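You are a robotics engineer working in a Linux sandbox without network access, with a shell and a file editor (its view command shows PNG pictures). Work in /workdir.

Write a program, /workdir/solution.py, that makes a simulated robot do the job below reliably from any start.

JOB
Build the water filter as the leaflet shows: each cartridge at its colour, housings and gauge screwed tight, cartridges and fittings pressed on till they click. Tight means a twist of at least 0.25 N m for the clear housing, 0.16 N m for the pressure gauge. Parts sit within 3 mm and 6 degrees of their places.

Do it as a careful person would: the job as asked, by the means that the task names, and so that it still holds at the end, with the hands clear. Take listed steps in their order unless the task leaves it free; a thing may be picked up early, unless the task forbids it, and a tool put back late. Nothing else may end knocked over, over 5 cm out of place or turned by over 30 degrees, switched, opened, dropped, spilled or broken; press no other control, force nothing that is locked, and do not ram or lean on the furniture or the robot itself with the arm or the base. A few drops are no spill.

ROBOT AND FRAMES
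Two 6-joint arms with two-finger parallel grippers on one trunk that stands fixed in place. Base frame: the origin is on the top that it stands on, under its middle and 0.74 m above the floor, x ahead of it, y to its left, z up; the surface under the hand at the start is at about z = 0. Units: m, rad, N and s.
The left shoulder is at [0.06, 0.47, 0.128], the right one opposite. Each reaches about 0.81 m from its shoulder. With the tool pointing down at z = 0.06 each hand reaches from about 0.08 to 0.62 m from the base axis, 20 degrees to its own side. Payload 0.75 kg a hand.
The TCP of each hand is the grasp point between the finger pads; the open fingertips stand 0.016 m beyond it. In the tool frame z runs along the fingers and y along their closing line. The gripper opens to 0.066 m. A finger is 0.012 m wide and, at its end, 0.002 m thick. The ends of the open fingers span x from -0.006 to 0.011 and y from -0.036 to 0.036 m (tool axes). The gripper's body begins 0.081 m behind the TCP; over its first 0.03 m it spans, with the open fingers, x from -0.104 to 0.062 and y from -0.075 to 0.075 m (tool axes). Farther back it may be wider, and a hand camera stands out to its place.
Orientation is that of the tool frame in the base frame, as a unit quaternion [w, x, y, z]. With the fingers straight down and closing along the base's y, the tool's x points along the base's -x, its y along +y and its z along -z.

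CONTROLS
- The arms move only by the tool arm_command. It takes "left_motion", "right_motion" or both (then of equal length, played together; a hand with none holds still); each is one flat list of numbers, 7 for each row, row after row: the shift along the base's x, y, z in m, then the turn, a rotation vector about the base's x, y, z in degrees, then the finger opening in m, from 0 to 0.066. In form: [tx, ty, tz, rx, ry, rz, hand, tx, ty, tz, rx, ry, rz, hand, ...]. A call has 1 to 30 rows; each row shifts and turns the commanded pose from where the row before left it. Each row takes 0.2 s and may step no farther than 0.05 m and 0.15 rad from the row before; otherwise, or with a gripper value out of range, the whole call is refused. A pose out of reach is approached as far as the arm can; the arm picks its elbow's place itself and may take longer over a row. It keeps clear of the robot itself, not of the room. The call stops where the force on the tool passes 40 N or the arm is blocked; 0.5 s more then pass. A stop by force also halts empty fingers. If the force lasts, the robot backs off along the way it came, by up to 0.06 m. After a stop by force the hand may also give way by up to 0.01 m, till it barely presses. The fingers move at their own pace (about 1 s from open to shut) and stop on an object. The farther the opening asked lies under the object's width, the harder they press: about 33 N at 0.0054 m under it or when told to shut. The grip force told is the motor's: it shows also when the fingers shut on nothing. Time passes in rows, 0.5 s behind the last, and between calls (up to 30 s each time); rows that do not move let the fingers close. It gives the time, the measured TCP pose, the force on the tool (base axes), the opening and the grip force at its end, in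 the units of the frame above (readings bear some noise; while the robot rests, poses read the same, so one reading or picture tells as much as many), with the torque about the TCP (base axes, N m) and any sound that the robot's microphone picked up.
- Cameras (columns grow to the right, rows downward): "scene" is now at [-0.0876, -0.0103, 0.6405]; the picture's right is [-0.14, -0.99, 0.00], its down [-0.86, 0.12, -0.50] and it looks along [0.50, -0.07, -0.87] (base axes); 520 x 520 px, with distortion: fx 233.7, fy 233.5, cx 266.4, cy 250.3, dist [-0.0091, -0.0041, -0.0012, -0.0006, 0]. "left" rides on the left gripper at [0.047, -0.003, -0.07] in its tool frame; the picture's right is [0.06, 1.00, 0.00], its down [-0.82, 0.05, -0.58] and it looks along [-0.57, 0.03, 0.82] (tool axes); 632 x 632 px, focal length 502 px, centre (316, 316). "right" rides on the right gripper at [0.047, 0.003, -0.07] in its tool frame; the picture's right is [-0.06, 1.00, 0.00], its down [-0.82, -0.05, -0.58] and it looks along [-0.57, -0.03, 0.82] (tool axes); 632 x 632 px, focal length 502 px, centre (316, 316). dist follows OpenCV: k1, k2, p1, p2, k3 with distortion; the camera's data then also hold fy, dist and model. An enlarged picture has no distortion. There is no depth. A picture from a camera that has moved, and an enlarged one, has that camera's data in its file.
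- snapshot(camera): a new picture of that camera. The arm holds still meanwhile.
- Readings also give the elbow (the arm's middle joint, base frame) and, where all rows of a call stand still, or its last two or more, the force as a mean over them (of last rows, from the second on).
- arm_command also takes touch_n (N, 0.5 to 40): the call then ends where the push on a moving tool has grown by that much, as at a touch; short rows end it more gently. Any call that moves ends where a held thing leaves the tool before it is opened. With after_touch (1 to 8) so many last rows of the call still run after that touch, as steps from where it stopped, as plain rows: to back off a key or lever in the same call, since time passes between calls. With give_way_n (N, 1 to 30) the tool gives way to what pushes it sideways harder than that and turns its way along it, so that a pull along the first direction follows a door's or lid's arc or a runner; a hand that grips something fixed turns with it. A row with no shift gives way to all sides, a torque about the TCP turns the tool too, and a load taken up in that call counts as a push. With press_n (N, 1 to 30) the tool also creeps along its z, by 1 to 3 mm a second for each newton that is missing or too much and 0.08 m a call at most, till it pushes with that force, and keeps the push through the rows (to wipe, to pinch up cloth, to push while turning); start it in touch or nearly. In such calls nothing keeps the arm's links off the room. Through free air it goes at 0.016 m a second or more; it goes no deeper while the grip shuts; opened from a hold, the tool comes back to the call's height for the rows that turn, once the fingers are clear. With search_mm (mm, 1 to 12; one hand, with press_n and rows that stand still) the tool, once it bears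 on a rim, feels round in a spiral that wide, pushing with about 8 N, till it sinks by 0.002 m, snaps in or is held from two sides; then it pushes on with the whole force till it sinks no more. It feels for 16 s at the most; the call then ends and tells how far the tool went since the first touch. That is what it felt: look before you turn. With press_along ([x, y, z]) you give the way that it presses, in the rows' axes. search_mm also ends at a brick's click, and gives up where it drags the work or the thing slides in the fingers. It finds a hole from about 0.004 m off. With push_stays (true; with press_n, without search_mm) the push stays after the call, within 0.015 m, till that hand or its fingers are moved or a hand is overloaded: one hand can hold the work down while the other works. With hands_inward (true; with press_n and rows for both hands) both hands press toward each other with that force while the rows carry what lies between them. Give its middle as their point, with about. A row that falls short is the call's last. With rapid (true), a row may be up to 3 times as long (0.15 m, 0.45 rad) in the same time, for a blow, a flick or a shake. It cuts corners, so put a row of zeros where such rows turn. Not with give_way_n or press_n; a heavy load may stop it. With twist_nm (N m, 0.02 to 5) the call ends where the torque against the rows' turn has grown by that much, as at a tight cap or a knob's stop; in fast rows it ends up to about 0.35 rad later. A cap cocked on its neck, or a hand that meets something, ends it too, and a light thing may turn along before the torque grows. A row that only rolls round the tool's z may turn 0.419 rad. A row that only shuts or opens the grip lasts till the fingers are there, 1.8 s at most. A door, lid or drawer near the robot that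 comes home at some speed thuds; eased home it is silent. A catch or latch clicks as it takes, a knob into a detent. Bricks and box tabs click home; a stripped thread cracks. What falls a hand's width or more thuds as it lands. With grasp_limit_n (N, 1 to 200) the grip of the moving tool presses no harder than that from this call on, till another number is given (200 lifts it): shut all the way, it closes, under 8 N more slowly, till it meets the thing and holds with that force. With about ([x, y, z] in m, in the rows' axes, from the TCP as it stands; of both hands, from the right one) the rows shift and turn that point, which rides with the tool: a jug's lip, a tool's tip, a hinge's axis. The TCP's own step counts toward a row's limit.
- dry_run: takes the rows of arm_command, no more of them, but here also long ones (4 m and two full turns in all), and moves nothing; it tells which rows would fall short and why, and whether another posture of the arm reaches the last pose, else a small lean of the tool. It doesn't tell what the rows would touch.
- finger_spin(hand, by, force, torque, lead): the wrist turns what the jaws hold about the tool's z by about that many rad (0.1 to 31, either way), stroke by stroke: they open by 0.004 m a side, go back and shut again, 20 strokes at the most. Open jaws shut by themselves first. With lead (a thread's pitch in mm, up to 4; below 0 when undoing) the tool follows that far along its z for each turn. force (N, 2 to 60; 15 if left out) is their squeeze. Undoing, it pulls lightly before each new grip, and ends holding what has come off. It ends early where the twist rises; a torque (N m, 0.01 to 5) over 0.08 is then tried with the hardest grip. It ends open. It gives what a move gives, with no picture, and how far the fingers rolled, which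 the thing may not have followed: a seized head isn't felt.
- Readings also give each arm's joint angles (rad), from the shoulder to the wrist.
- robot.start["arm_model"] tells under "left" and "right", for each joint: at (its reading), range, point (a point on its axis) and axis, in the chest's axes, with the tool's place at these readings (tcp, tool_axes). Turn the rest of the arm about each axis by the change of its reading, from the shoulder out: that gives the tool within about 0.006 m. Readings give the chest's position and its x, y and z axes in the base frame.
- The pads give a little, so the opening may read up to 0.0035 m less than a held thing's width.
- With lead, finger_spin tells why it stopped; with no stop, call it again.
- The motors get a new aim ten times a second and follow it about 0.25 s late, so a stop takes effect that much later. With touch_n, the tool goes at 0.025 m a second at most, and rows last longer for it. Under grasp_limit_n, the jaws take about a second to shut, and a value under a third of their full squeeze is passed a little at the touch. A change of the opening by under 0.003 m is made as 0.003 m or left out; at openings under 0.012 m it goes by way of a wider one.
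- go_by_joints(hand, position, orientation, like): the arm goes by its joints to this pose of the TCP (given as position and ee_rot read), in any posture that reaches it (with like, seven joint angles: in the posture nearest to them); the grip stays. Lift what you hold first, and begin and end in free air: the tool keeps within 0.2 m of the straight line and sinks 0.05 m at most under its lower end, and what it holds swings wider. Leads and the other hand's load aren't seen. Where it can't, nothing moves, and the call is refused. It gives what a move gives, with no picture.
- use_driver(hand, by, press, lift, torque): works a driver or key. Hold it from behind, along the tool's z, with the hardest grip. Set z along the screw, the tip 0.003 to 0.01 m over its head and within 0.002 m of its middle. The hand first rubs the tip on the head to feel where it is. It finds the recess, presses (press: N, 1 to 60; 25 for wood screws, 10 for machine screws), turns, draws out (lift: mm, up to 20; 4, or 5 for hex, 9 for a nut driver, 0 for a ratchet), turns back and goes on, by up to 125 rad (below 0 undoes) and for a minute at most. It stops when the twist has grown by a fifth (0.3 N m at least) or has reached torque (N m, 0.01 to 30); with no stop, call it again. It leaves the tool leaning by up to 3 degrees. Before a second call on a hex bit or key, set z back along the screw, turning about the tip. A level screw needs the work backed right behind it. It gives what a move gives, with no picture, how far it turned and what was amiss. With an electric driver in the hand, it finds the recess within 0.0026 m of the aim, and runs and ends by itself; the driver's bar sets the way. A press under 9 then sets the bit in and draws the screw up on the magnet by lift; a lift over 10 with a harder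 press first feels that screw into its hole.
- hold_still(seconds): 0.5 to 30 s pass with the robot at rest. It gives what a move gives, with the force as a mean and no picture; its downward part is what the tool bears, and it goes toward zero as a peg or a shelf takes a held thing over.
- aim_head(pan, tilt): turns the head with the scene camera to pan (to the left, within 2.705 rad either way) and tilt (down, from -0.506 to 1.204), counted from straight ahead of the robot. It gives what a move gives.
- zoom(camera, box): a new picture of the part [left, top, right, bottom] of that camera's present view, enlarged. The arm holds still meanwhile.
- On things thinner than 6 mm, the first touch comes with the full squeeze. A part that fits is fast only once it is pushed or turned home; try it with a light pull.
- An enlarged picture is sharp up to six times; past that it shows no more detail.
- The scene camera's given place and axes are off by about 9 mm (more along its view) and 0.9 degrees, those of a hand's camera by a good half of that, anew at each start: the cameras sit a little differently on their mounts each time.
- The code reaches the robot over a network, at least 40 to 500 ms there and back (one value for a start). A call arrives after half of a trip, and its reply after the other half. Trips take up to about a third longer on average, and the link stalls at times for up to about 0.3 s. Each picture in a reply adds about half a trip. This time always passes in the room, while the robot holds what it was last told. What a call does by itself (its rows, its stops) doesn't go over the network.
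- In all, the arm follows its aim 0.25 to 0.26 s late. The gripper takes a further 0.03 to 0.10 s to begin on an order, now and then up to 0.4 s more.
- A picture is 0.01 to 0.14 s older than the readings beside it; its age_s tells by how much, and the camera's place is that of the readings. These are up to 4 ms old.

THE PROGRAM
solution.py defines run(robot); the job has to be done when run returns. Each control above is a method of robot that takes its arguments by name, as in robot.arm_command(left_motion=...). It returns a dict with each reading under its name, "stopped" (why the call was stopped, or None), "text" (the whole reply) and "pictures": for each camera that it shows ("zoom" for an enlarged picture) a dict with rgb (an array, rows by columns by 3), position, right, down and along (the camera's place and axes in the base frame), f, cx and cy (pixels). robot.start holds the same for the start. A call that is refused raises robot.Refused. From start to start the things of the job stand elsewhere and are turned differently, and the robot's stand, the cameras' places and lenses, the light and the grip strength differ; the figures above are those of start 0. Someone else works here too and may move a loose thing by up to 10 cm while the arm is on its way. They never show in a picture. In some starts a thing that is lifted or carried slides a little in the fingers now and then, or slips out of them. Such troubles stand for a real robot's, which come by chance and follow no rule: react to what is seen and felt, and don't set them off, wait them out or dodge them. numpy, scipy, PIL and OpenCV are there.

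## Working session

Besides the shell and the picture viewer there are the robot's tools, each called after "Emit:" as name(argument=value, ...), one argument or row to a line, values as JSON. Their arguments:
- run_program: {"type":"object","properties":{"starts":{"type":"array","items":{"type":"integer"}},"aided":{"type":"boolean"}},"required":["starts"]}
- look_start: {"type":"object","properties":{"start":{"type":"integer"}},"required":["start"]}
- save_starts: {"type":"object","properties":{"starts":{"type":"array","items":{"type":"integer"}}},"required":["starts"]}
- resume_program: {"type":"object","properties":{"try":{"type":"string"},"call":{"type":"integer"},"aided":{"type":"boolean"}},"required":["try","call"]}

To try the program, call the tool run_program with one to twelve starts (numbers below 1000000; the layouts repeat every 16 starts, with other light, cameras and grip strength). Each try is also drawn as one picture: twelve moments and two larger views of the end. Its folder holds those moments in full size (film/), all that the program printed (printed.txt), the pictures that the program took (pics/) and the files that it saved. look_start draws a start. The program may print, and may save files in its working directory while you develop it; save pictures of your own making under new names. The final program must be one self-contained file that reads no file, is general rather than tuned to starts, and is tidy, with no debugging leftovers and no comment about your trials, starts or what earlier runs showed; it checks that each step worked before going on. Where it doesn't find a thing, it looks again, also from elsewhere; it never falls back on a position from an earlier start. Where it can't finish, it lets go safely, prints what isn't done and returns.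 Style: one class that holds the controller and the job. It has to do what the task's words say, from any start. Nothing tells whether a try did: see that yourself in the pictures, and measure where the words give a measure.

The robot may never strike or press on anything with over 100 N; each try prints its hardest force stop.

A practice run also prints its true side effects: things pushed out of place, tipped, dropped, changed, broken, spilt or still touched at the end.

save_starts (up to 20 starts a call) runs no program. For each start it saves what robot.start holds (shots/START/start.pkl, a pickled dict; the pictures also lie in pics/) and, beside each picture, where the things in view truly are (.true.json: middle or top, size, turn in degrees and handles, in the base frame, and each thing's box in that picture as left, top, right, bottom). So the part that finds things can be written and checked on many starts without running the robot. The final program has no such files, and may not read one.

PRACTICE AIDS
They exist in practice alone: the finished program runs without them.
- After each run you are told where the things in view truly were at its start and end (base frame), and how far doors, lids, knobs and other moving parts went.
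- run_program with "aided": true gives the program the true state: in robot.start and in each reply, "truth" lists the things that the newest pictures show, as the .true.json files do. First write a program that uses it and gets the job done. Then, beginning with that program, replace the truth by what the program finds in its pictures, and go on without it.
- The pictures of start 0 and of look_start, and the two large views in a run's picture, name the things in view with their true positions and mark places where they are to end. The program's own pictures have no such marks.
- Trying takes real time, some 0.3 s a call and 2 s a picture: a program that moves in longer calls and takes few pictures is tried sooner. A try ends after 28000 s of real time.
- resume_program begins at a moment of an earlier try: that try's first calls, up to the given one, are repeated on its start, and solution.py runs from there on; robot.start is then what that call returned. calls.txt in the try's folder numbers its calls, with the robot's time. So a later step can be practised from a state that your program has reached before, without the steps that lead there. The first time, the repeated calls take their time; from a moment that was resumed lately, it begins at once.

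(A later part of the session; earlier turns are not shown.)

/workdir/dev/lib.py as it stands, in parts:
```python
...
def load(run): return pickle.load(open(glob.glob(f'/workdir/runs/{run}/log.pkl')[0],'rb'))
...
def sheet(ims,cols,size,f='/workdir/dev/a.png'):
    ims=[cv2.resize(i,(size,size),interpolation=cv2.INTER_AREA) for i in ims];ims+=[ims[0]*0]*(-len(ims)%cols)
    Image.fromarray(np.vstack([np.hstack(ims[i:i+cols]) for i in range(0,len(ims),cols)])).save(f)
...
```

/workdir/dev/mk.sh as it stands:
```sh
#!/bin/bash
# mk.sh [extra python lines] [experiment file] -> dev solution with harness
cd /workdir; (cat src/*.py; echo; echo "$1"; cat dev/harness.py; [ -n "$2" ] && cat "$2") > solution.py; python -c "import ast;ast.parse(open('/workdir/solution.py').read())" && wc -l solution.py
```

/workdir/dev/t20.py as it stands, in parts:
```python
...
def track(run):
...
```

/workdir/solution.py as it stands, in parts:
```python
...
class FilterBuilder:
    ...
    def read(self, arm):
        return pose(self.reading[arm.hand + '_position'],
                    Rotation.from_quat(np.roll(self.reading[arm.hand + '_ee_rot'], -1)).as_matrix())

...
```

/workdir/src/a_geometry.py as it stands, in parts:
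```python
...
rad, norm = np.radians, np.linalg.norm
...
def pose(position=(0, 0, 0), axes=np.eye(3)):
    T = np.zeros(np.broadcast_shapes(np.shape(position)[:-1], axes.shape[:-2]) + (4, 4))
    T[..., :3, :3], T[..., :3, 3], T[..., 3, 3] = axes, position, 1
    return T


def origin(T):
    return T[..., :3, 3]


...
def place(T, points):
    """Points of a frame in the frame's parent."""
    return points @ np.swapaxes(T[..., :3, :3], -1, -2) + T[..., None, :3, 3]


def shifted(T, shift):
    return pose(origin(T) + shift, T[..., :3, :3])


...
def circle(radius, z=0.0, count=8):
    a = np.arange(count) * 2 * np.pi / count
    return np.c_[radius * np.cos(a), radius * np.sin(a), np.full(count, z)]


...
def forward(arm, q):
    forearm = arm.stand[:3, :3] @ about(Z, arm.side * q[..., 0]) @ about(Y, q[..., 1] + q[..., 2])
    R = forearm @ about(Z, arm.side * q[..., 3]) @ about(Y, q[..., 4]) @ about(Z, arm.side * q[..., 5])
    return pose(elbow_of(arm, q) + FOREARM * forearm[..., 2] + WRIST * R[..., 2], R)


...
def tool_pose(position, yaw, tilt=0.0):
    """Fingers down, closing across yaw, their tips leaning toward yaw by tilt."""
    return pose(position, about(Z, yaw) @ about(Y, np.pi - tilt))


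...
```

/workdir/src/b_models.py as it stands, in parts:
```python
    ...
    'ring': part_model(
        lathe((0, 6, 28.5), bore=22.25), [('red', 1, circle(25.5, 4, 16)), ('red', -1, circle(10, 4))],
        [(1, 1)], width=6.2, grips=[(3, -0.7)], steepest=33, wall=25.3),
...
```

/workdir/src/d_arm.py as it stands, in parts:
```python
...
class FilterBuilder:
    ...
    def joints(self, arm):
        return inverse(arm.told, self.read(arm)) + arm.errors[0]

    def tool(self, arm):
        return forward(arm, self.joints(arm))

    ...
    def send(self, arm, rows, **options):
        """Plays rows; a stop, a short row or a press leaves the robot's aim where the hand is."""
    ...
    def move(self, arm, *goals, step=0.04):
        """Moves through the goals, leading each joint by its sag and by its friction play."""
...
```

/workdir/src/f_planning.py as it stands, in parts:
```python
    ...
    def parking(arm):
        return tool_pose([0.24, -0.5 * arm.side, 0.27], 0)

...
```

```bash
cd /workdir; sed -i 's/lathe((0, 6, 28.5), bore=22.25)/lathe((0, 6, 28.45), bore=22.05)/' src/b_models.py; cat > dev/x1.py <<'E'
def trim(arm,q,goal,point,w,gain=1,dead=0):
    P=place(forward(arm,q+1e-4*np.eye(7,6)),point)[:,0];J=(P[:6]-P[6]).T/1e-4
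    e=place(goal,point)[0]-P[6]
    if abs(e[2])<dead: w=w*[1,0,0,1,1,1];J=J[:2];e=e[:2]
    return forward(arm,q+gain*w*(np.linalg.pinv(J*w)@e))
def _build(self):
    rng=np.random.default_rng(0)
    for arm in self.arms:
        self.move(arm, shifted(self.tool(arm), max(0.26 - self.tool(arm)[2, 3], 0) * Z), self.parking(arm))
    arm=self.arms[1];R={}
    point=np.array([0,0,.013])
    for k in range(10):
        G=tool_pose([.33,rng.uniform(-.15,.08),.21],rng.uniform(0,2),rng.uniform(0,.2))
        for mode in range(4):
            self.move(arm,shifted(G,.02*Z))
            for g in (shifted(G,.004*Z),shifted(G,np.r_[rng.normal(0,.003,2),0])):
                E=[]
                for i in range(6):
                    q=self.joints(arm)
                    t=g if mode==0 or i==0 else trim(arm,q,g,point,np.array([[0,0,1,1,1,0],[0,0,1,1,1,0],[.3,.3,.3,1,1,0]][mode-1]),1,[0,.001,.001][mode-1])
                    self.move(arm,t,step=.004);E.append(place(self.tool(arm),point)[0]-place(g,point)[0])
                R.setdefault(mode,[]).append(E)
    pickle.dump(R,open('R.pkl','wb'))
FilterBuilder.build=_build
E
dev/mk.sh "" dev/x1.py
```

```text
1393 solution.py
```

Emit:
run_program(
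  starts=[2,4],
  aided=true,
)

```text
start 2: the program crashed; ended at 0 s after 0 calls; force stops 0; side effects: none; picture: runs/020_start2/film.png
truly, at the start (base frame, m): red seal ring middle [0.449, -0.014, 0.015], turned -78.0 degrees; red seal ring middle [0.464, -0.084, 0.015], turned -78.0 degrees; red seal ring middle [0.479, -0.155, 0.015], turned -78.0 degrees; white cartridge middle [0.213, 0.296, 0.044], turned 139.0 degrees; clear housing middle [0.116, -0.274, 0.064], turned 18.0 degrees; black cartridge middle [0.095, 0.18, 0.044], turned -46.0 degrees; clear housing middle [0.295, -0.295, 0.064], turned -19.0 degrees; green cartridge middle [0.31, 0.26, 0.044], turned -154.0 degrees; clear housing middle [0.438, -0.252, 0.064], turned 136.0 degrees; inlet elbow middle [0.394, 0.263, 0.018], turned 179.0 degrees; blue knob middle [0.375, -0.394, 0.014], turned 100.0 degrees; swan neck spout middle [0.085, -0.098, 0.07], turned 148.0 degrees; yellow month wheel middle [0.132, 0.044, 0.007], turned 42.0 degrees; pressure gauge middle [0.422, 0.429, 0.017], turned -165.0 degrees; filter base middle [0.315, 0.0, 0.035], turned -90.0 degrees; ring rest middle [0.464, -0.084, 0.006], turned -78.0 degrees
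truly, at the end (base frame, m): red seal ring middle [0.449, -0.014, 0.015], turned -78.0 degrees; red seal ring middle [0.464, -0.084, 0.015], turned -78.0 degrees; red seal ring middle [0.479, -0.155, 0.015], turned -78.0 degrees; white cartridge middle [0.213, 0.296, 0.044], turned 139.0 degrees; clear housing middle [0.116, -0.274, 0.064], turned 18.0 degrees; black cartridge middle [0.095, 0.18, 0.044], turned -46.0 degrees; clear housing middle [0.295, -0.295, 0.064], turned -19.0 degrees; green cartridge middle [0.31, 0.26, 0.044], turned -154.0 degrees; clear housing middle [0.438, -0.252, 0.064], turned 136.0 degrees; inlet elbow middle [0.394, 0.263, 0.018], turned 179.0 degrees; blue knob middle [0.375, -0.394, 0.014], turned 100.0 degrees; swan neck spout middle [0.085, -0.098, 0.07], turned 148.0 degrees; yellow month wheel middle [0.132, 0.044, 0.007], turned 42.0 degrees; pressure gauge middle [0.422, 0.429, 0.017], turned -165.0 degrees; filter base middle [0.315, 0.0, 0.035], turned -90.0 degrees; ring rest middle [0.464, -0.084, 0.006], turned -78.0 degrees
Traceback (most recent call last):
  File "solution.py", line 1340, in <module>
    _S.q = []; search = _q(search); fit_ring = _q(fit_ring)
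                                                  ^^^^^^^^
NameError: name 'fit_ring' is not defined

start 4: the program crashed; ended at 0 s after 0 calls; force stops 0; side effects: none; picture: runs/020_start4/film.png
truly, at the start (base frame, m): red seal ring middle [0.54, -0.013, 0.015], turned -93.0 degrees; red seal ring middle [0.536, -0.084, 0.015], turned -93.0 degrees; red seal ring middle [0.531, -0.156, 0.015], turned -93.0 degrees; white cartridge middle [0.331, 0.273, 0.044], turned -148.0 degrees; clear housing middle [0.207, -0.241, 0.064], turned -25.0 degrees; black cartridge middle [0.256, 0.207, 0.044], turned -44.0 degrees; clear housing middle [0.26, -0.343, 0.064], turned -61.0 degrees; green cartridge middle [0.445, 0.196, 0.044], turned 124.0 degrees; clear housing middle [0.498, -0.248, 0.064], turned -87.0 degrees; inlet elbow middle [0.207, 0.397, 0.018], turned -48.0 degrees; blue knob middle [0.425, -0.465, 0.014], turned -32.0 degrees; swan neck spout middle [0.393, -0.311, 0.07], turned 117.0 degrees; yellow month wheel middle [0.185, 0.296, 0.007], turned -155.0 degrees; pressure gauge middle [0.479, 0.384, 0.017], turned -106.0 degrees; filter base middle [0.365, -0.05, 0.035], turned -90.0 degrees; ring rest middle [0.536, -0.084, 0.006], turned -93.0 degrees
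truly, at the end (base frame, m): red seal ring middle [0.54, -0.013, 0.015], turned -93.0 degrees; red seal ring middle [0.536, -0.084, 0.015], turned -93.0 degrees; red seal ring middle [0.531, -0.156, 0.015], turned -93.0 degrees; white cartridge middle [0.331, 0.273, 0.044], turned -148.0 degrees; clear housing middle [0.207, -0.241, 0.064], turned -25.0 degrees; black cartridge middle [0.256, 0.207, 0.044], turned -44.0 degrees; clear housing middle [0.26, -0.343, 0.064], turned -61.0 degrees; green cartridge middle [0.445, 0.196, 0.044], turned 124.0 degrees; clear housing middle [0.498, -0.248, 0.064], turned -87.0 degrees; inlet elbow middle [0.207, 0.397, 0.018], turned -48.0 degrees; blue knob middle [0.425, -0.465, 0.014], turned -32.0 degrees; swan neck spout middle [0.393, -0.311, 0.07], turned 117.0 degrees; yellow month wheel middle [0.185, 0.296, 0.007], turned -155.0 degrees; pressure gauge middle [0.479, 0.384, 0.017], turned -106.0 degrees; filter base middle [0.365, -0.05, 0.035], turned -90.0 degrees; ring rest middle [0.536, -0.084, 0.006], turned -93.0 degrees
Traceback (most recent call last):
  File "solution.py", line 1340, in <module>
    _S.q = []; search = _q(search); fit_ring = _q(fit_ring)
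                                                  ^^^^^^^^
NameError: name 'fit_ring' is not defined
```

```bash
cd /workdir; python - <<'E'
import pickle,numpy as np
np.set_printoptions(precision=2,suppress=True)
R=[pickle.load(open(f'runs/020_start{s}/R.pkl','rb')) for s in(2,4)]
for m in range(4):
    E=np.array(R[0][m]+R[1][m])*1e3;xy=np.linalg.norm(E[...,:2],axis=-1);z=abs(E[...,2])
    print(m,'xy rms',np.sqrt((xy**2).mean(0)),'z rms',np.sqrt((z**2).mean(0)),'max',xy.max(0),z.max(0),'\n  ok(.6,1)',np.maximum.accumulate((xy<.6)&(z<1),1).mean(0),'ok(1,1.5)',np.maximum.accumulate((xy<1)&(z<1.5),1).mean(0))
E
```

```text
Traceback (most recent call last):
  File "<stdin>", line 3, in <module>
FileNotFoundError: [Errno 2] No such file or directory: 'runs/020_start2/R.pkl'
```

```bash
cd /workdir; sed -i 's/; fit_ring = _q(fit_ring)//' dev/harness.py; cat > dev/mk.sh <<'E'
#!/bin/bash
# mk.sh [extra python lines] [experiment file] -> dev solution with harness
cd /workdir; (cat src/*.py; echo; echo "$1"; cat dev/harness.py; [ -n "$2" ] && cat "$2") > solution.py; mkdir -p /tmp/chk; cd /tmp/chk; python /workdir/solution.py && python /workdir/dev/names.py /workdir/solution.py && wc -l /workdir/solution.py
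E
cat > dev/names.py <<'E'
"""crude undefined-name / unknown-method check"""
import ast,sys,builtins,symtable
src=open(sys.argv[1]).read();t=ast.parse(src);top=symtable.symtable(src,'s','exec')
G={s.get_name() for s in top.get_symbols() if s.is_assigned() or s.is_imported() or s.is_namespace()}|set(dir(builtins))
def walk(tab):
    for s in tab.get_symbols():
        if s.is_global() and s.is_referenced() and s.get_name() not in G and s.get_name()!='RESUME': print('UNDEFINED',s.get_name(),'in',tab.get_name())
    for c in tab.get_children(): walk(c)
walk(top)
M={n.name for n in ast.walk(t) if isinstance(n,ast.FunctionDef)}|{n.attr for n in ast.walk(t) if isinstance(n,ast.Attribute) and isinstance(n.ctx,ast.Store)}
for n in ast.walk(t):
    if isinstance(n,ast.Attribute) and isinstance(n.value,ast.Name) and n.value.id=='self' and n.attr not in M and not n.attr.startswith('__'): print('NO ATTR',n.attr,n.lineno)
E
dev/mk.sh "" dev/x1.py
```

```text
UNDEFINED fit_ring in locate
UNDEFINED fit_ring in check_hold
UNDEFINED fit_ring in inspect
1393 /workdir/solution.py
```

Emit:
run_program(
  starts=[4],
  aided=true,
)

```text
start 4: the program ran to its end; ended at 19 s after 10 calls; force stops 0; side effects: none; picture: runs/021_start4/film.png
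truly, at the start (base frame, m): red seal ring middle [0.54, -0.013, 0.015], turned -93.0 degrees; red seal ring middle [0.536, -0.084, 0.015], turned -93.0 degrees; red seal ring middle [0.531, -0.156, 0.015], turned -93.0 degrees; white cartridge middle [0.331, 0.273, 0.044], turned -148.0 degrees; clear housing middle [0.207, -0.241, 0.064], turned -25.0 degrees; black cartridge middle [0.256, 0.207, 0.044], turned -44.0 degrees; clear housing middle [0.26, -0.343, 0.064], turned -61.0 degrees; green cartridge middle [0.445, 0.196, 0.044], turned 124.0 degrees; clear housing middle [0.498, -0.248, 0.064], turned -87.0 degrees; inlet elbow middle [0.207, 0.397, 0.018], turned -48.0 degrees; blue knob middle [0.425, -0.465, 0.014], turned -32.0 degrees; swan neck spout middle [0.393, -0.311, 0.07], turned 117.0 degrees; yellow month wheel middle [0.185, 0.296, 0.007], turned -155.0 degrees; pressure gauge middle [0.479, 0.384, 0.017], turned -106.0 degrees; filter base middle [0.365, -0.05, 0.035], turned -90.0 degrees; ring rest middle [0.536, -0.084, 0.006], turned -93.0 degrees
truly, at the end (base frame, m): red seal ring middle [0.54, -0.013, 0.015], turned -93.0 degrees; red seal ring middle [0.536, -0.084, 0.015], turned -93.0 degrees; red seal ring middle [0.531, -0.156, 0.015], turned -93.0 degrees; white cartridge middle [0.331, 0.273, 0.044], turned -148.0 degrees; clear housing middle [0.207, -0.241, 0.064], turned -25.0 degrees; black cartridge middle [0.256, 0.207, 0.044], turned -44.0 degrees; clear housing middle [0.26, -0.343, 0.064], turned -61.0 degrees; green cartridge middle [0.445, 0.196, 0.044], turned 124.0 degrees; clear housing middle [0.498, -0.248, 0.064], turned -87.0 degrees; inlet elbow middle [0.207, 0.397, 0.018], turned -48.0 degrees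; swan neck spout middle [0.393, -0.311, 0.07], turned 117.0 degrees; yellow month wheel middle [0.185, 0.296, 0.007], turned -155.0 degrees; pressure gauge middle [0.479, 0.384, 0.017], turned -106.0 degrees; filter base middle [0.365, -0.05, 0.035], turned -90.0 degrees; ring rest middle [0.536, -0.084, 0.006], turned -93.0 degrees; leaflet middle [0.629, 0.27, 0.133], turned -90.0 degrees
Traceback (most recent call last):
  File "solution.py", line 1367, in run
    try: _run(rec)
         ~~~~^^^^^
  File "solution.py", line 1296, in run
    FilterBuilder(robot).build()
    ~~~~~~~~~~~~~~~~~~~~~~~~~~^^
  File "solution.py", line 1390, in _build
    self.move(arm,t,step=.004);E.append(place(self.tool(arm),point)[0]-place(g,point)[0])
    ~~~~~~~~~^^^^^^^^^^^^^^^^^
  File "solution.py", line 671, in move
    raise Setback(f'the {arm.hand} arm stopped: {stopped}')
<run_path>.Setback: the right arm stopped: out of reach

cpu 0
```

```bash
cd /workdir; cat > dev/t26.py <<'E'
import pickle,numpy as np,glob,sys
np.set_printoptions(precision=2,suppress=True)
R=[pickle.load(open(f,'rb')) for f in glob.glob(f'/workdir/runs/{sys.argv[1]}_*/R.pkl')]
for m in R[0]:
    E=np.array(sum([r[m] for r in R],[]))*1e3;xy=np.linalg.norm(E[...,:2],axis=-1);z=abs(E[...,2])
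    print(m,'xy rms',np.sqrt((xy**2).mean(0)),'z rms',np.sqrt((z**2).mean(0)),'max',xy.max(0),z.max(0),'\n  ok(.6,1)',np.maximum.accumulate((xy<.6)&(z<1),1).mean(0),'ok(1,1.5)',np.maximum.accumulate((xy<1)&(z<1.5),1).mean(0))
E
python dev/t26.py 021
```

```text
Traceback (most recent call last):
  File "/workdir/dev/t26.py", line 4, in <module>
    for m in R[0]:
             ~^^^
IndexError: list index out of range
```

```bash
cd /workdir; sed -i 's/\[.33,rng.uniform(-.15,.08),.21\]/[.36,rng.uniform(-.14,-.03),.13]/; s/self.move(arm,shifted(G,.02\*Z))/self.move(arm,shifted(G,.02*Z)) if k+mode else self.move(arm,tool_pose([.34,-.14,.24],1),shifted(G,.02*Z))/' dev/x1.py; dev/mk.sh "" dev/x1.py
```

```text
UNDEFINED fit_ring in locate
UNDEFINED fit_ring in check_hold
UNDEFINED fit_ring in inspect
1393 /workdir/solution.py
```

Emit:
run_program(
  starts=[4],
  aided=true,
)

```text
start 4: the program ran to its end; ended at 520 s after 522 calls; force stops 0; side effects: none; picture: runs/022_start4/film.png
truly, at the start (base frame, m): red seal ring middle [0.54, -0.013, 0.015], turned -93.0 degrees; red seal ring middle [0.536, -0.084, 0.015], turned -93.0 degrees; red seal ring middle [0.531, -0.156, 0.015], turned -93.0 degrees; white cartridge middle [0.331, 0.273, 0.044], turned -148.0 degrees; clear housing middle [0.207, -0.241, 0.064], turned -25.0 degrees; black cartridge middle [0.256, 0.207, 0.044], turned -44.0 degrees; clear housing middle [0.26, -0.343, 0.064], turned -61.0 degrees; green cartridge middle [0.445, 0.196, 0.044], turned 124.0 degrees; clear housing middle [0.498, -0.248, 0.064], turned -87.0 degrees; inlet elbow middle [0.207, 0.397, 0.018], turned -48.0 degrees; blue knob middle [0.425, -0.465, 0.014], turned -32.0 degrees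; swan neck spout middle [0.393, -0.311, 0.07], turned 117.0 degrees; yellow month wheel middle [0.185, 0.296, 0.007], turned -155.0 degrees; pressure gauge middle [0.479, 0.384, 0.017], turned -106.0 degrees; filter base middle [0.365, -0.05, 0.035], turned -90.0 degrees; ring rest middle [0.536, -0.084, 0.006], turned -93.0 degrees
truly, at the end (base frame, m): red seal ring middle [0.54, -0.013, 0.015], turned -93.0 degrees; red seal ring middle [0.536, -0.084, 0.015], turned -93.0 degrees; white cartridge middle [0.331, 0.273, 0.044], turned -148.0 degrees; clear housing middle [0.207, -0.241, 0.064], turned -25.0 degrees; black cartridge middle [0.256, 0.207, 0.044], turned -44.0 degrees; clear housing middle [0.26, -0.343, 0.064], turned -61.0 degrees; green cartridge middle [0.445, 0.196, 0.044], turned 124.0 degrees; clear housing middle [0.498, -0.248, 0.064], turned -87.0 degrees; inlet elbow middle [0.207, 0.397, 0.018], turned -48.0 degrees; blue knob middle [0.425, -0.465, 0.014], turned -32.0 degrees; swan neck spout middle [0.393, -0.311, 0.07], turned 117.0 degrees; yellow month wheel middle [0.185, 0.296, 0.007], turned -155.0 degrees; pressure gauge middle [0.479, 0.384, 0.017], turned -106.0 degrees; filter base middle [0.365, -0.05, 0.035], turned -90.0 degrees; ring rest middle [0.536, -0.084, 0.006], turned -93.0 degrees
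cpu 2
```

```bash
cd /workdir; python dev/t26.py 022
```

```text
0 xy rms [2.   1.18 1.3  1.21 1.37 1.32] z rms [2.36 1.65 1.69 0.97 0.99 0.92] max [3.64 2.31 2.34 2.34 2.12 2.74] [5.3  3.8  4.6  2.1  2.21 1.9 ] 
  ok(.6,1) [0.   0.1  0.3  0.45 0.5  0.55] ok(1,1.5) [0.05 0.35 0.6  0.75 0.85 0.9 ]
1 xy rms [1.8  1.26 1.03 0.97 1.41 1.1 ] z rms [2.9  1.31 1.2  1.17 1.86 1.07] max [3.18 2.36 1.82 1.7  2.72 1.78] [4.9  3.   3.31 2.29 4.1  2.22] 
  ok(.6,1) [0.05 0.15 0.25 0.45 0.45 0.5 ] ok(1,1.5) [0.05 0.45 0.7  0.85 0.85 0.85]
2 xy rms [1.78 1.1  1.15 1.31 1.42 1.54] z rms [3.22 1.16 1.55 1.17 1.17 1.5 ] max [3.29 2.07 2.3  2.3  2.53 2.76] [9.91 3.61 3.8  2.6  2.31 3.8 ] 
  ok(.6,1) [0.   0.25 0.3  0.35 0.35 0.4 ] ok(1,1.5) [0.1  0.6  0.75 0.85 0.9  0.9 ]
3 xy rms [1.81 1.74 1.53 1.52 1.57 1.38] z rms [2.62 1.59 1.63 1.03 1.48 1.25] max [3.01 3.84 4.39 3.98 3.22 3.09] [6.2  4.5  4.3  2.4  3.21 3.01] 
  ok(.6,1) [0.   0.1  0.15 0.35 0.45 0.5 ] ok(1,1.5) [0.05 0.35 0.6  0.65 0.75 0.8 ]
```

```bash
cd /workdir/dev; python - <<'E'
from t20 import *
O=[o for o in track('022_start4') if o.h=='right']
f=lambda v:' '.join('%5.2f'%x for x in v)
J=[0,1,3,4,5,6]
for a,b in list(zip(O,O[1:]))[66:112]: print(b.i,b.n,'%.1f'%b.dt,f(b.aims[-1]-b.aims[0]),'|',f((b.raw-a.raw)[J]),'|',f(b.aims[-1]-b.raw[J]))
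E
```

```text
69 5 1.6  0.18  0.56  3.02  0.38 -3.36  0.11 |  0.00  0.11  2.92  0.17 -3.32  0.00 |  0.71  0.28  0.89 -1.24 -2.06  0.82
70 1 0.9  0.00  0.00  0.49  0.33 -0.71 -0.00 |  0.00  0.11  0.17  0.40 -0.57 -0.06 |  0.71  0.17  1.20 -1.31 -2.20  0.88
71 1 0.8  0.00 -0.00  0.09 -0.56  0.65 -0.00 |  0.00  0.00  0.11 -0.57  0.00  0.00 |  0.71  0.17  1.18 -1.30 -1.55  0.88
72 1 0.8  0.00 -0.00 -0.00  0.77  0.12 -0.00 |  0.00  0.11  0.11  0.57  0.29  0.00 |  0.71  0.05  1.07 -1.11 -1.72  0.88
73 1 0.9  0.00 -0.00 -0.77 -0.61 -0.61  0.00 |  0.00  0.00 -0.11  0.00  0.00  0.00 |  0.71  0.05  0.41 -1.72 -2.33  0.88
74 1 0.8  0.00 -0.00 -0.12 -0.22 -0.01  0.00 |  0.00  0.00 -0.11 -0.40 -0.29  0.00 |  0.71  0.05  0.41 -1.54 -2.05  0.88
75 2 1.1  0.22  0.15  1.38 -0.07 -0.15  0.42 |  0.23  0.00  0.74 -0.17 -0.23  0.17 |  0.69  0.21  1.05 -1.44 -1.98  1.13
76 1 0.8  0.00 -0.00  0.02  0.56  0.03  0.00 |  0.06  0.00  0.00  0.06  0.00  0.11 |  0.64  0.21  1.07 -0.94 -1.95  1.01
77 1 0.9  0.00  0.00 -0.00 -0.65 -0.01 -0.00 |  0.11  0.00  0.00 -0.17  0.00  0.00 |  0.52  0.21  1.07 -1.42 -1.96  1.01
78 1 0.8  0.00  0.00 -0.00 -0.00  0.01 -0.00 |  0.00  0.06  0.00 -0.11  0.00  0.00 |  0.52  0.15  1.07 -1.31 -1.95  1.01
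79 1 0.9  0.00  0.00 -0.36  0.08  0.03  0.00 |  0.00  0.00  0.00  0.00  0.11  0.00 |  0.52  0.15  0.70 -1.23 -2.04  1.01
80 1 0.8  0.00  0.00 -0.46  0.01 -0.23  0.00 |  0.00  0.00 -0.23  0.11  0.00  0.00 |  0.52  0.15  0.47 -1.33 -2.27  1.01
81 3 1.2 -0.45 -1.67 -3.17  0.41  3.84 -0.14 | -0.40  0.00 -3.32  0.40  3.50  0.00 |  0.47 -1.52  0.63 -1.32 -1.92  0.87
82 4 1.5  0.22  1.46  3.02 -0.38 -3.22 -0.08 |  0.00  0.00  2.23 -0.29 -2.92 -0.23 |  0.69 -0.05  1.42 -1.41 -2.22  1.02
83 1 0.9  0.00  0.00  0.45  0.84 -0.15 -0.00 |  0.00  0.00  0.11  0.46  0.00  0.00 |  0.69 -0.05  1.75 -1.03 -2.36  1.02
84 1 0.9  0.00 -0.00  0.31 -0.57  0.00  0.00 |  0.00  0.00  0.57 -0.29 -0.06  0.00 |  0.69 -0.05  1.48 -1.31 -2.31  1.02
85 1 0.8  0.00  0.00 -1.01  0.58  0.45  0.00 |  0.11  0.00  0.00  0.11  0.00  0.11 |  0.58 -0.05  0.47 -0.84 -1.86  0.91
86 1 0.9  0.00 -0.00 -0.27  0.06  0.07  0.00 |  0.00  0.00 -0.11  0.40  0.06  0.00 |  0.58 -0.05  0.31 -1.19 -1.85  0.91
87 1 0.8 -0.00  0.00 -0.00 -0.99 -0.80  0.00 |  0.00  0.00 -0.40 -0.69 -0.29  0.11 |  0.58 -0.05  0.71 -1.48 -2.36  0.79
88 2 1.1  0.17  1.05 -0.51  0.56  0.78  0.18 |  0.17  0.63 -0.06  0.06  0.23  0.00 |  0.58  0.36  0.26 -0.98 -1.81  0.97
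89 1 0.9  0.00 -0.00  0.00  0.06 -1.13  0.00 |  0.00  0.17 -0.34  0.11 -0.34  0.00 |  0.58  0.19  0.60 -1.04 -2.59  0.97
90 1 0.9  0.00 -0.00  0.00 -0.20  0.75 -0.00 |  0.00  0.11 -0.06  0.00  0.11  0.00 |  0.58  0.08  0.66 -1.23 -1.95  0.97
91 1 0.8 -0.00  0.00  0.00 -0.10  0.29  0.00 |  0.00  0.00  0.00  0.00  0.00  0.11 |  0.58  0.08  0.66 -1.33 -1.66  0.86
92 1 0.8  0.00 -0.00  0.00 -0.07  0.21  0.00 |  0.00  0.00  0.00  0.00  0.00  0.00 |  0.58  0.08  0.66 -1.40 -1.45  0.86
93 1 0.9  0.00 -0.00 -0.00 -0.05  0.19  0.00 |  0.00  0.00  0.00 -0.29  0.40  0.00 |  0.58  0.08  0.66 -1.17 -1.66  0.86
94 3 1.2 -0.38 -2.27 -2.32  0.58  3.00 -0.30 | -0.17 -0.40 -2.41  0.40  3.32 -0.40 |  0.37 -1.79  0.75 -0.99 -1.98  0.96
95 4 1.4  0.02 -0.34  3.02 -0.06 -3.36  0.04 | -0.23 -0.52  1.89  0.29 -2.64 -0.23 |  0.62 -1.61  1.88 -1.34 -2.71  1.23
96 2 1.1 -0.00  1.89  0.39 -0.05  0.91 -0.00 | -0.06  0.11  0.92  0.00  0.11  0.11 |  0.68  0.16  1.35 -1.39 -1.91  1.11
97 1 0.8  0.23  0.00 -0.00  0.66 -1.18  0.00 |  0.06  0.00  0.29  0.52 -0.92  0.00 |  0.85  0.16  1.07 -1.24 -2.17  1.11
98 1 0.9 -0.25 -0.00  0.00 -0.66 -0.01  0.00 |  0.00  0.29  0.00 -0.23 -0.06  0.00 |  0.61 -0.12  1.07 -1.67 -2.13  1.11
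99 1 0.9 -0.06 -1.25 -0.72 -0.17  0.82  0.00 |  0.00  0.00 -0.52 -0.40  0.97  0.00 |  0.55 -1.38  0.86 -1.44 -2.29  1.11
100 1 0.8  0.08 -0.00  0.00  0.55 -0.87  0.00 |  0.00  0.00 -0.17  0.00 -0.40  0.00 |  0.63 -1.38  1.03 -0.89 -2.75  1.11
101 2 1.0  0.80  1.85  0.65 -0.69 -0.71  0.57 |  0.63  0.34  0.40 -0.17 -1.09  0.57 |  0.80  0.13  1.28 -1.41 -2.37  1.11
102 1 1.0 -0.02 -0.00  0.00 -0.06  0.82  0.00 |  0.00  0.00  0.17 -0.11  0.29  0.00 |  0.78  0.13  1.11 -1.35 -1.84  1.11
103 1 0.8 -0.03 -0.00 -0.00 -0.07 -0.97  0.00 |  0.00  0.00  0.00  0.00 -0.29  0.00 |  0.75  0.13  1.11 -1.42 -2.53  1.11
104 1 0.8 -0.02 -1.37 -0.63 -0.05  0.29 -0.00 |  0.00  0.00  0.00 -0.11 -0.29  0.00 |  0.74 -1.24  0.48 -1.35 -1.95  1.11
105 1 1.1  0.01 -0.11 -0.04  0.34  0.50 -0.00 |  0.00  0.00 -0.17  0.11  0.69  0.00 |  0.75 -1.35  0.62 -1.12 -2.14  1.11
106 1 0.8 -0.02  0.00 -0.00 -0.35 -0.68  0.00 |  0.11  0.00 -0.11 -0.11 -0.11  0.11 |  0.62 -1.35  0.73 -1.36 -2.71  0.99
107 6 1.9  4.45  7.43 -13.07  2.94  1.40 27.97 |  4.30  5.90 -12.32  3.04 -0.17 27.73 |  0.78  0.17 -0.02 -1.45 -1.14  1.23
108 4 1.4 -0.20  0.67  2.33 -0.42 -2.20  0.22 |  0.06  0.40  1.72 -0.29 -1.95  0.46 |  0.52  0.44  0.59 -1.59 -1.39  0.99
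109 1 0.8 -0.12  0.23  0.04 -0.14  0.01 -0.38 |  0.00  0.06  0.17 -0.34 -0.29 -0.06 |  0.40  0.62  0.47 -1.38 -1.10  0.67
110 1 0.9 -0.07  0.12 -0.99 -0.03  0.54 -0.18 |  0.00  0.34 -0.40 -0.06  0.52 -0.40 |  0.34  0.39 -0.12 -1.35 -1.08  0.89
111 1 0.8 -0.08 -1.55  0.90  0.48 -0.65  0.35 | -0.06  0.00  0.00  0.17 -0.11  0.17 |  0.31 -1.16  0.78 -1.04 -1.61  1.07
112 1 0.9 -0.05 -0.21  0.22 -0.50  0.04  0.01 | -0.11 -0.11  0.34 -0.11 -0.17  0.23 |  0.38 -1.25  0.66 -1.43 -1.40  0.85
113 1 0.8  0.12 -0.17  0.04  0.52  0.52 -0.27 |  0.00 -0.52  0.40  0.23  0.00  0.00 |  0.50 -0.90  0.30 -1.14 -0.89  0.59
114 2 1.1 -0.31  1.54  0.56 -0.26 -1.24 -0.44 | -0.23  0.11  0.40  0.00 -0.92 -0.40 |  0.42  0.52  0.45 -1.40 -1.21  0.55
```

```bash
cd /workdir/dev; cat > t27.py <<'E'
from t20 import *
O=[o for o in track('022_start4') if o.h=='right'][2:]
J=[0,1,3,4,5,6]
big=[k for k,o in enumerate(O) if abs(o.q-o.q0)[5]>3]+[len(O)]
ims=[]
for j in range(6):
    im=np.full((450,450,3),255,'u1');P=[]
    for a,b in zip(big,big[1:]):
        G=O[a+2:b];lag=np.array([o.aims[-1][j]-o.raw[J[j]] for o in G]);bias=(np.percentile(lag,10)+np.percentile(lag,90))/2
        for p,o in zip(G,G[1:]): P.append((o.aims[-1][j]-p.raw[J[j]]-bias,o.raw[J[j]]-p.raw[J[j]],o.n))
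    for g in np.arange(-1.5,1.6,.25):
        c=int(225+g*150);cv2.line(im,(c,0),(c,450),(220,220,220) if g else (0,0,0));cv2.line(im,(0,c),(450,c),(220,220,220) if g else (0,0,0))
    for u,d,n in P: cv2.circle(im,(int(225+u*150),int(225-d*150+np.random.uniform(-2,2))),2,(255,0,0) if n==1 else (0,0,255),-1)
    ims.append(im)
sheet(ims,3,450)
E
python t27.py
```

```text
(no output)
```

View /workdir/dev/a.png

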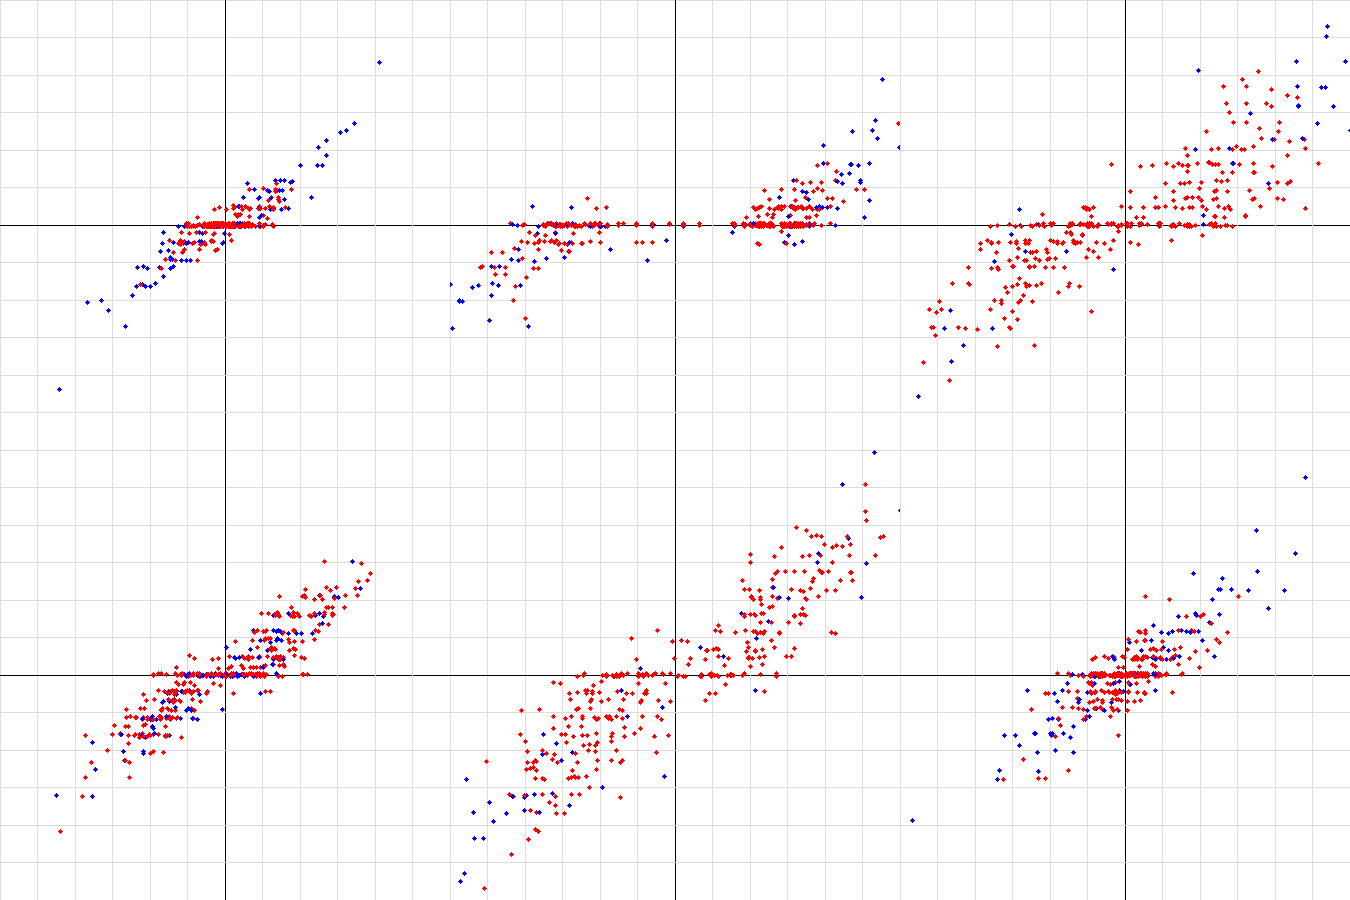

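```bash
cd /workdir/dev; cat > t28.py <<'E'
from t20 import *
arm=SimpleNamespace(side=1,stand=pose([.06,-.47,.128]));J=[0,1,3,4,5,6]
run='022_start4';O=[o for o in track(run) if o.h=='right'][2:];L=load(run)
big=[k for k,o in enumerate(O) if abs(o.q-o.q0)[5]>3]+[len(O)]
rows=[];play=np.array([.13,.75,.4,.2,.3,.1])
for a,b in zip(big,big[1:]):
    G=O[a+2:b];lag=np.array([o.aims[-1]-o.raw[J] for o in G]);bias=(np.percentile(lag,10,axis=0)+np.percentile(lag,90,axis=0))/2
    for p,o in zip(G,G[1:]):
        d=o.raw[J]-p.raw[J];r=np.where(abs(d)>.15,o.aims[-1]-o.raw[J]-bias-np.sign(d)*play,np.nan)
        T=forward(arm,rad(o.aims[-1]));rows.append((o.t,r,origin(T),Rotation.from_matrix(T[:3,:3]).as_quat(),rad(o.aims[-1]),d,o.n,o.aims[-1]-o.aims[0]))
R=np.array([r[1] for r in rows]);P=np.array([r[2] for r in rows]);t=np.array([r[0] for r in rows]);A=np.array([r[4] for r in rows]);D=np.array([r[5] for r in rows]);DA=np.array([r[7] for r in rows])
print('std',np.nanstd(R,0),np.isfinite(R).sum(0))
for j in(0,2,3,4):
    ok=np.isfinite(R[:,j]);r=R[ok,j]-R[ok,j].mean();out=[]
    for name,x,per in[('xyz'[k],P[ok,k],np.geomspace(.0003,.02,6000)) for k in range(3)]+[('q',A[ok,j],np.geomspace(.001,.05,9000)),('t',t[ok],np.geomspace(1,200,3000))]:
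        S=abs((r*np.exp(2j*np.pi*x/per[:,None])).sum(1))**2/(r**2).sum();out.append('%s %.5f %.1f'%(name,per[S.argmax()],S.max()))
    print(j,out,'autocorr',[round(np.nanmean(R[k:,j]*R[:-k,j])/np.nanvar(R[:,j]),2) for k in(1,2,3,5,8,13)])
for j in range(6):
    ok=np.isfinite(R[:,j]);X_=np.c_[np.sign(D[ok,j]),DA[ok],np.ones(ok.sum())];c=np.linalg.lstsq(X_,R[ok,j],rcond=None)[0];print(j,c.round(2),(R[ok,j]-X_@c).std().round(3))
M=np.ma.masked_invalid(R);print(np.ma.corrcoef(M.T).round(2))
E
python t28.py
```

```text
std [0.1052 0.2534 0.3067 0.1445 0.2761 0.1861] [ 76 105 273 235 339 135]
0 ['x 0.00031 6.8', 'y 0.00585 5.6', 'z 0.00082 5.0', 'q 0.00191 5.5', 't 4.18297 7.4'] autocorr [np.float64(0.18), np.float64(-0.09), np.float64(0.65), np.float64(-0.59), np.float64(0.42), np.float64(0.24)]
2 ['x 0.01150 4.6', 'y 0.00077 7.7', 'z 0.00045 5.8', 'q 0.00246 10.9', 't 10.63167 6.7'] autocorr [np.float64(0.22), np.float64(0.06), np.float64(0.1), np.float64(0.03), np.float64(0.04), np.float64(0.04)]
3 ['x 0.00054 2.7', 'y 0.00065 7.1', 'z 0.00033 6.6', 'q 0.01372 14.3', 't 6.41451 6.1'] autocorr [np.float64(0.12), np.float64(-0.07), np.float64(0.08), np.float64(-0.05), np.float64(0.02), np.float64(0.13)]
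4 ['x 0.00062 3.7', 'y 0.00035 7.1', 'z 0.00055 5.0', 'q 0.00138 6.8', 't 4.53711 5.5'] autocorr [np.float64(0.03), np.float64(0.06), np.float64(0.05), np.float64(0.13), np.float64(0.11), np.float64(-0.05)]
0 [-0.05  0.    0.01 -0.01 -0.02 -0.01  0.14  0.  ] 0.091
1 [-0.11  0.07  0.12 -0.    0.08  0.   -0.06 -0.02] 0.223
2 [-0.12 -0.05 -0.05  0.04 -0.04 -0.03  0.04 -0.01] 0.285
3 [-0.17  0.11 -0.    0.01  0.23  0.01 -0.09 -0.01] 0.111
4 [-0.2   0.2   0.05  0.07  0.04  0.13 -0.11  0.02] 0.23
5 [-0.14 -0.1   0.   -0.02 -0.03 -0.02  0.43  0.02] 0.14
[[1.0 -0.16 0.09 -0.17 -0.14 0.56]
 [-0.16 1.0 -0.46 -0.08 0.48 0.02]
 [0.09 -0.46 1.0 0.08 -0.69 -0.19]
 [-0.17 -0.08 0.08 1.0 -0.07 -0.4]
 [-0.14 0.48 -0.69 -0.07 1.0 -0.07]
 [0.56 0.02 -0.19 -0.4 -0.07 1.0]]
```

```bash
cd /workdir; cat > dev/x1.py <<'E'
def _build(self):
    rng=np.random.default_rng(0)
    for arm in self.arms:
        self.move(arm, shifted(self.tool(arm), max(0.26 - self.tool(arm)[2, 3], 0) * Z), self.parking(arm))
    arm=self.arms[1];R={}
    self.move(arm,tool_pose([.34,-.14,.24],1),tool_pose([.36,-.1,.14],1))
    def go(key,rows,**k):
        self.send(arm,[[*r,0,0,0,arm.opening] for r in rows],**k)
        if key: R.setdefault(key,[]).append(origin(self.read(arm)))
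    d=np.array([.006,.004,-.012]);z=[0*d]
    for _ in range(12): go('tiny',[rng.normal(0,1e-5,3)])
    for _ in range(12): go(None,[-d]*2);go('same',[d]*2);go('same+wait',z*4)
    for _ in range(12): go(None,[-d]*2);go('slow',[d/4]*8+z*2)
    for _ in range(12): go(None,[-d]*2);go('touch',[d]*2,touch_n=30)
    for _ in range(12):
        e=rng.normal(0,.001,3);go(None,[-d]*2);go(None,[d,d+e]+z*2);R.setdefault('varied',[]).append(origin(self.read(arm))-e);go(None,[-e])
    for k,v in R.items(): v=np.array(v)*1e3;print(k,v.std(0).round(2),(v.mean(0)-1e3*R['same'][0]).round(1))
FilterBuilder.build=_build
E
dev/mk.sh "" dev/x1.py
```

```text
UNDEFINED fit_ring in locate
UNDEFINED fit_ring in check_hold
UNDEFINED fit_ring in inspect
1387 /workdir/solution.py
```

Emit:
run_program(
  starts=[4],
  aided=true,
)

```text
start 4: the program ran to its end; ended at 181 s after 135 calls; force stops 0; side effects: none; picture: runs/023_start4/film.png
truly, at the start (base frame, m): red seal ring middle [0.54, -0.013, 0.015], turned -93.0 degrees; red seal ring middle [0.536, -0.084, 0.015], turned -93.0 degrees; red seal ring middle [0.531, -0.156, 0.015], turned -93.0 degrees; white cartridge middle [0.331, 0.273, 0.044], turned -148.0 degrees; clear housing middle [0.207, -0.241, 0.064], turned -25.0 degrees; black cartridge middle [0.256, 0.207, 0.044], turned -44.0 degrees; clear housing middle [0.26, -0.343, 0.064], turned -61.0 degrees; green cartridge middle [0.445, 0.196, 0.044], turned 124.0 degrees; clear housing middle [0.498, -0.248, 0.064], turned -87.0 degrees; inlet elbow middle [0.207, 0.397, 0.018], turned -48.0 degrees; blue knob middle [0.425, -0.465, 0.014], turned -32.0 degrees; swan neck spout middle [0.393, -0.311, 0.07], turned 117.0 degrees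; yellow month wheel middle [0.185, 0.296, 0.007], turned -155.0 degrees; pressure gauge middle [0.479, 0.384, 0.017], turned -106.0 degrees; filter base middle [0.365, -0.05, 0.035], turned -90.0 degrees; ring rest middle [0.536, -0.084, 0.006], turned -93.0 degrees
truly, at the end (base frame, m): red seal ring middle [0.54, -0.013, 0.015], turned -93.0 degrees; red seal ring middle [0.536, -0.084, 0.015], turned -93.0 degrees; white cartridge middle [0.331, 0.273, 0.044], turned -148.0 degrees; clear housing middle [0.207, -0.241, 0.064], turned -25.0 degrees; black cartridge middle [0.256, 0.207, 0.044], turned -44.0 degrees; clear housing middle [0.26, -0.343, 0.064], turned -61.0 degrees; green cartridge middle [0.445, 0.196, 0.044], turned 124.0 degrees; clear housing middle [0.498, -0.248, 0.064], turned -87.0 degrees; inlet elbow middle [0.207, 0.397, 0.018], turned -48.0 degrees; blue knob middle [0.425, -0.465, 0.014], turned -32.0 degrees; swan neck spout middle [0.393, -0.311, 0.07], turned 117.0 degrees; yellow month wheel middle [0.185, 0.296, 0.007], turned -155.0 degrees; pressure gauge middle [0.479, 0.384, 0.017], turned -106.0 degrees; filter base middle [0.365, -0.05, 0.035], turned -90.0 degrees; ring rest middle [0.536, -0.084, 0.006], turned -93.0 degrees
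tiny [0.24 0.14 0.69] [6.9 0.7 3.9]
same [1.18 0.87 0.89] [ 1.5 -0.2  1. ]
same+wait [1.1  0.82 0.72] [1.9 0.1 0.9]
slow [0.36 0.53 0.68] [ 2.1 -0.8  1.5]
touch [0.71 0.61 0.82] [ 2.  -0.4  1.8]
varied [1.   0.6  1.23] [ 2.4 -0.6  2.2]
cpu 0
```

```bash
cd /workdir/dev; python - <<'E'
from t20 import *
O=[o for o in track('023_start4') if o.h=='right']
f=lambda v:' '.join('%5.2f'%x for x in v)
J=[0,1,3,4,5,6]
for a,b in list(zip(O,O[1:]))[1:13]: print(b.i,b.n,'%.1f'%b.dt,f((b.raw-a.raw)[J]),'|',f(1e3*(origin(b.T)-origin(a.T))))
for name,sel in(('same',O[15:50:3]),('slow',O[51:74:2]),('touch',O[75:98:2])):
    print(name,[o.n for o in sel][:3],f(np.std([o.raw[J] for o in sel],axis=0)),'lag',f(np.mean([o.aims[-1]-o.raw[J] for o in sel],axis=0)))
E
```

```text
4 1 0.8  0.00  0.00  0.00  0.00  0.00  0.00 |  0.00 -0.10 -0.20
5 1 0.8  0.00  0.11  0.00  0.00  0.00  0.00 | -0.10  0.00 -0.30
6 1 0.9  0.00  0.00  0.00  0.00  0.00  0.00 | -0.10 -0.20 -0.20
7 1 0.9  0.00  0.00  0.11  0.00  0.00  0.00 | -0.10  0.00 -0.30
8 1 0.8  0.00  0.00  0.00  0.00  0.00  0.00 |  0.00 -0.10 -0.20
9 1 0.9  0.00  0.00  0.00  0.00  0.00  0.00 | -0.10  0.00 -0.30
10 1 0.8  0.00  0.00  0.00  0.00  0.00  0.00 |  0.00  0.00 -0.20
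11 1 0.9  0.00  0.00  0.00  0.00 -0.11  0.00 | -0.10 -0.10 -0.10
12 1 0.9  0.00  0.00  0.11  0.00  0.00  0.00 |  0.00  0.00 -0.20
13 1 0.8  0.00  0.06  0.00  0.00  0.00  0.00 | -0.20  0.00 -0.10
14 1 0.8  0.00  0.00  0.00  0.00  0.00  0.00 |  0.00  0.00 -0.10
15 1 0.9  0.00  0.00  0.00  0.00  0.00  0.00 | -0.10  0.00 -0.20
same [2, 2, 2]  0.15  0.18  0.24  0.02  0.15  0.15 lag  0.33  0.47 -0.34 -1.28 -0.88  0.28
slow [10, 10, 10]  0.06  0.06  0.15  0.00  0.06  0.05 lag  0.44  0.52 -0.39 -1.24 -0.88  0.44
touch [2, 2, 2]  0.11  0.20  0.25  0.00  0.16  0.11 lag  0.41  0.47 -0.22 -1.24 -1.03  0.36
```

```bash
cd /workdir; cat > dev/x1.py <<'E'
def _build(self):
    for arm in self.arms:
        self.move(arm, shifted(self.tool(arm), max(0.26 - self.tool(arm)[2, 3], 0) * Z), self.parking(arm))
    arm=self.arms[1]
    self.move(arm,tool_pose([.34,-.14,.24],1),tool_pose([.36,-.1,.14],1))
    def go(rows,**k):
        self.send(arm,[[*r,0,0,0,arm.opening] for r in rows],**k);return origin(self.read(arm))
    d=np.array([.6,.4,-.7]);d/=norm(d)
    for size,n in((.05,10),(.15,1),(.15,8),(.4,1),(.4,4),(1,1),(1,2)):
        go([-d*.02]*2);go([d*.01]*2);go([d*.0005]*6)
        P=np.array([go([d*size/1e3]*n) for _ in range(14)])*1e3
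        go([d*(17-14*size*n)/1e3])
        D=np.diff(P,axis=0);print(size,n,'mean',(D.mean(0)/size/n/d).round(2),'sd',D.std(0).round(2))
FilterBuilder.build=_build
E
dev/mk.sh "" dev/x1.py
```

```text
UNDEFINED fit_ring in locate
UNDEFINED fit_ring in check_hold
UNDEFINED fit_ring in inspect
1383 /workdir/solution.py
```

Emit:
run_program(
  starts=[4],
  aided=true,
)

```text
start 4: the program ran to its end; ended at 182 s after 129 calls; force stops 0; side effects: none; picture: runs/024_start4/film.png
truly, at the start (base frame, m): red seal ring middle [0.54, -0.013, 0.015], turned -93.0 degrees; red seal ring middle [0.536, -0.084, 0.015], turned -93.0 degrees; red seal ring middle [0.531, -0.156, 0.015], turned -93.0 degrees; white cartridge middle [0.331, 0.273, 0.044], turned -148.0 degrees; clear housing middle [0.207, -0.241, 0.064], turned -25.0 degrees; black cartridge middle [0.256, 0.207, 0.044], turned -44.0 degrees; clear housing middle [0.26, -0.343, 0.064], turned -61.0 degrees; green cartridge middle [0.445, 0.196, 0.044], turned 124.0 degrees; clear housing middle [0.498, -0.248, 0.064], turned -87.0 degrees; inlet elbow middle [0.207, 0.397, 0.018], turned -48.0 degrees; blue knob middle [0.425, -0.465, 0.014], turned -32.0 degrees; swan neck spout middle [0.393, -0.311, 0.07], turned 117.0 degrees; yellow month wheel middle [0.185, 0.296, 0.007], turned -155.0 degrees; pressure gauge middle [0.479, 0.384, 0.017], turned -106.0 degrees; filter base middle [0.365, -0.05, 0.035], turned -90.0 degrees; ring rest middle [0.536, -0.084, 0.006], turned -93.0 degrees
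truly, at the end (base frame, m): red seal ring middle [0.54, -0.013, 0.015], turned -93.0 degrees; white cartridge middle [0.331, 0.273, 0.044], turned -148.0 degrees; clear housing middle [0.207, -0.241, 0.064], turned -25.0 degrees; black cartridge middle [0.256, 0.207, 0.044], turned -44.0 degrees; clear housing middle [0.26, -0.343, 0.064], turned -61.0 degrees; green cartridge middle [0.445, 0.196, 0.044], turned 124.0 degrees; clear housing middle [0.498, -0.248, 0.064], turned -87.0 degrees; inlet elbow middle [0.207, 0.397, 0.018], turned -48.0 degrees; blue knob middle [0.425, -0.465, 0.014], turned -32.0 degrees; swan neck spout middle [0.393, -0.311, 0.07], turned 117.0 degrees; yellow month wheel middle [0.185, 0.296, 0.007], turned -155.0 degrees; pressure gauge middle [0.479, 0.384, 0.017], turned -106.0 degrees; filter base middle [0.365, -0.05, 0.035], turned -90.0 degrees; ring rest middle [0.536, -0.084, 0.006], turned -93.0 degrees
0.05 10 mean [0.59 0.54 0.18] sd [0.12 0.18 0.07]
0.15 1 mean [1.63 2.71 0.66] sd [0.13 0.28 0.17]
0.15 8 mean [1.23 1.92 1.04] sd [0.34 0.5  0.51]
0.4 1 mean [0.97 1.3  1.3 ] sd [0.19 0.32 0.52]
0.4 4 mean [0.83 1.38 1.06] sd [0.33 0.44 0.51]
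1 1 mean [0.99 0.91 1.15] sd [0.38 0.33 0.63]
1 2 mean [1.02 1.01 1.03] sd [0.48 0.5  0.55]
cpu 0
```

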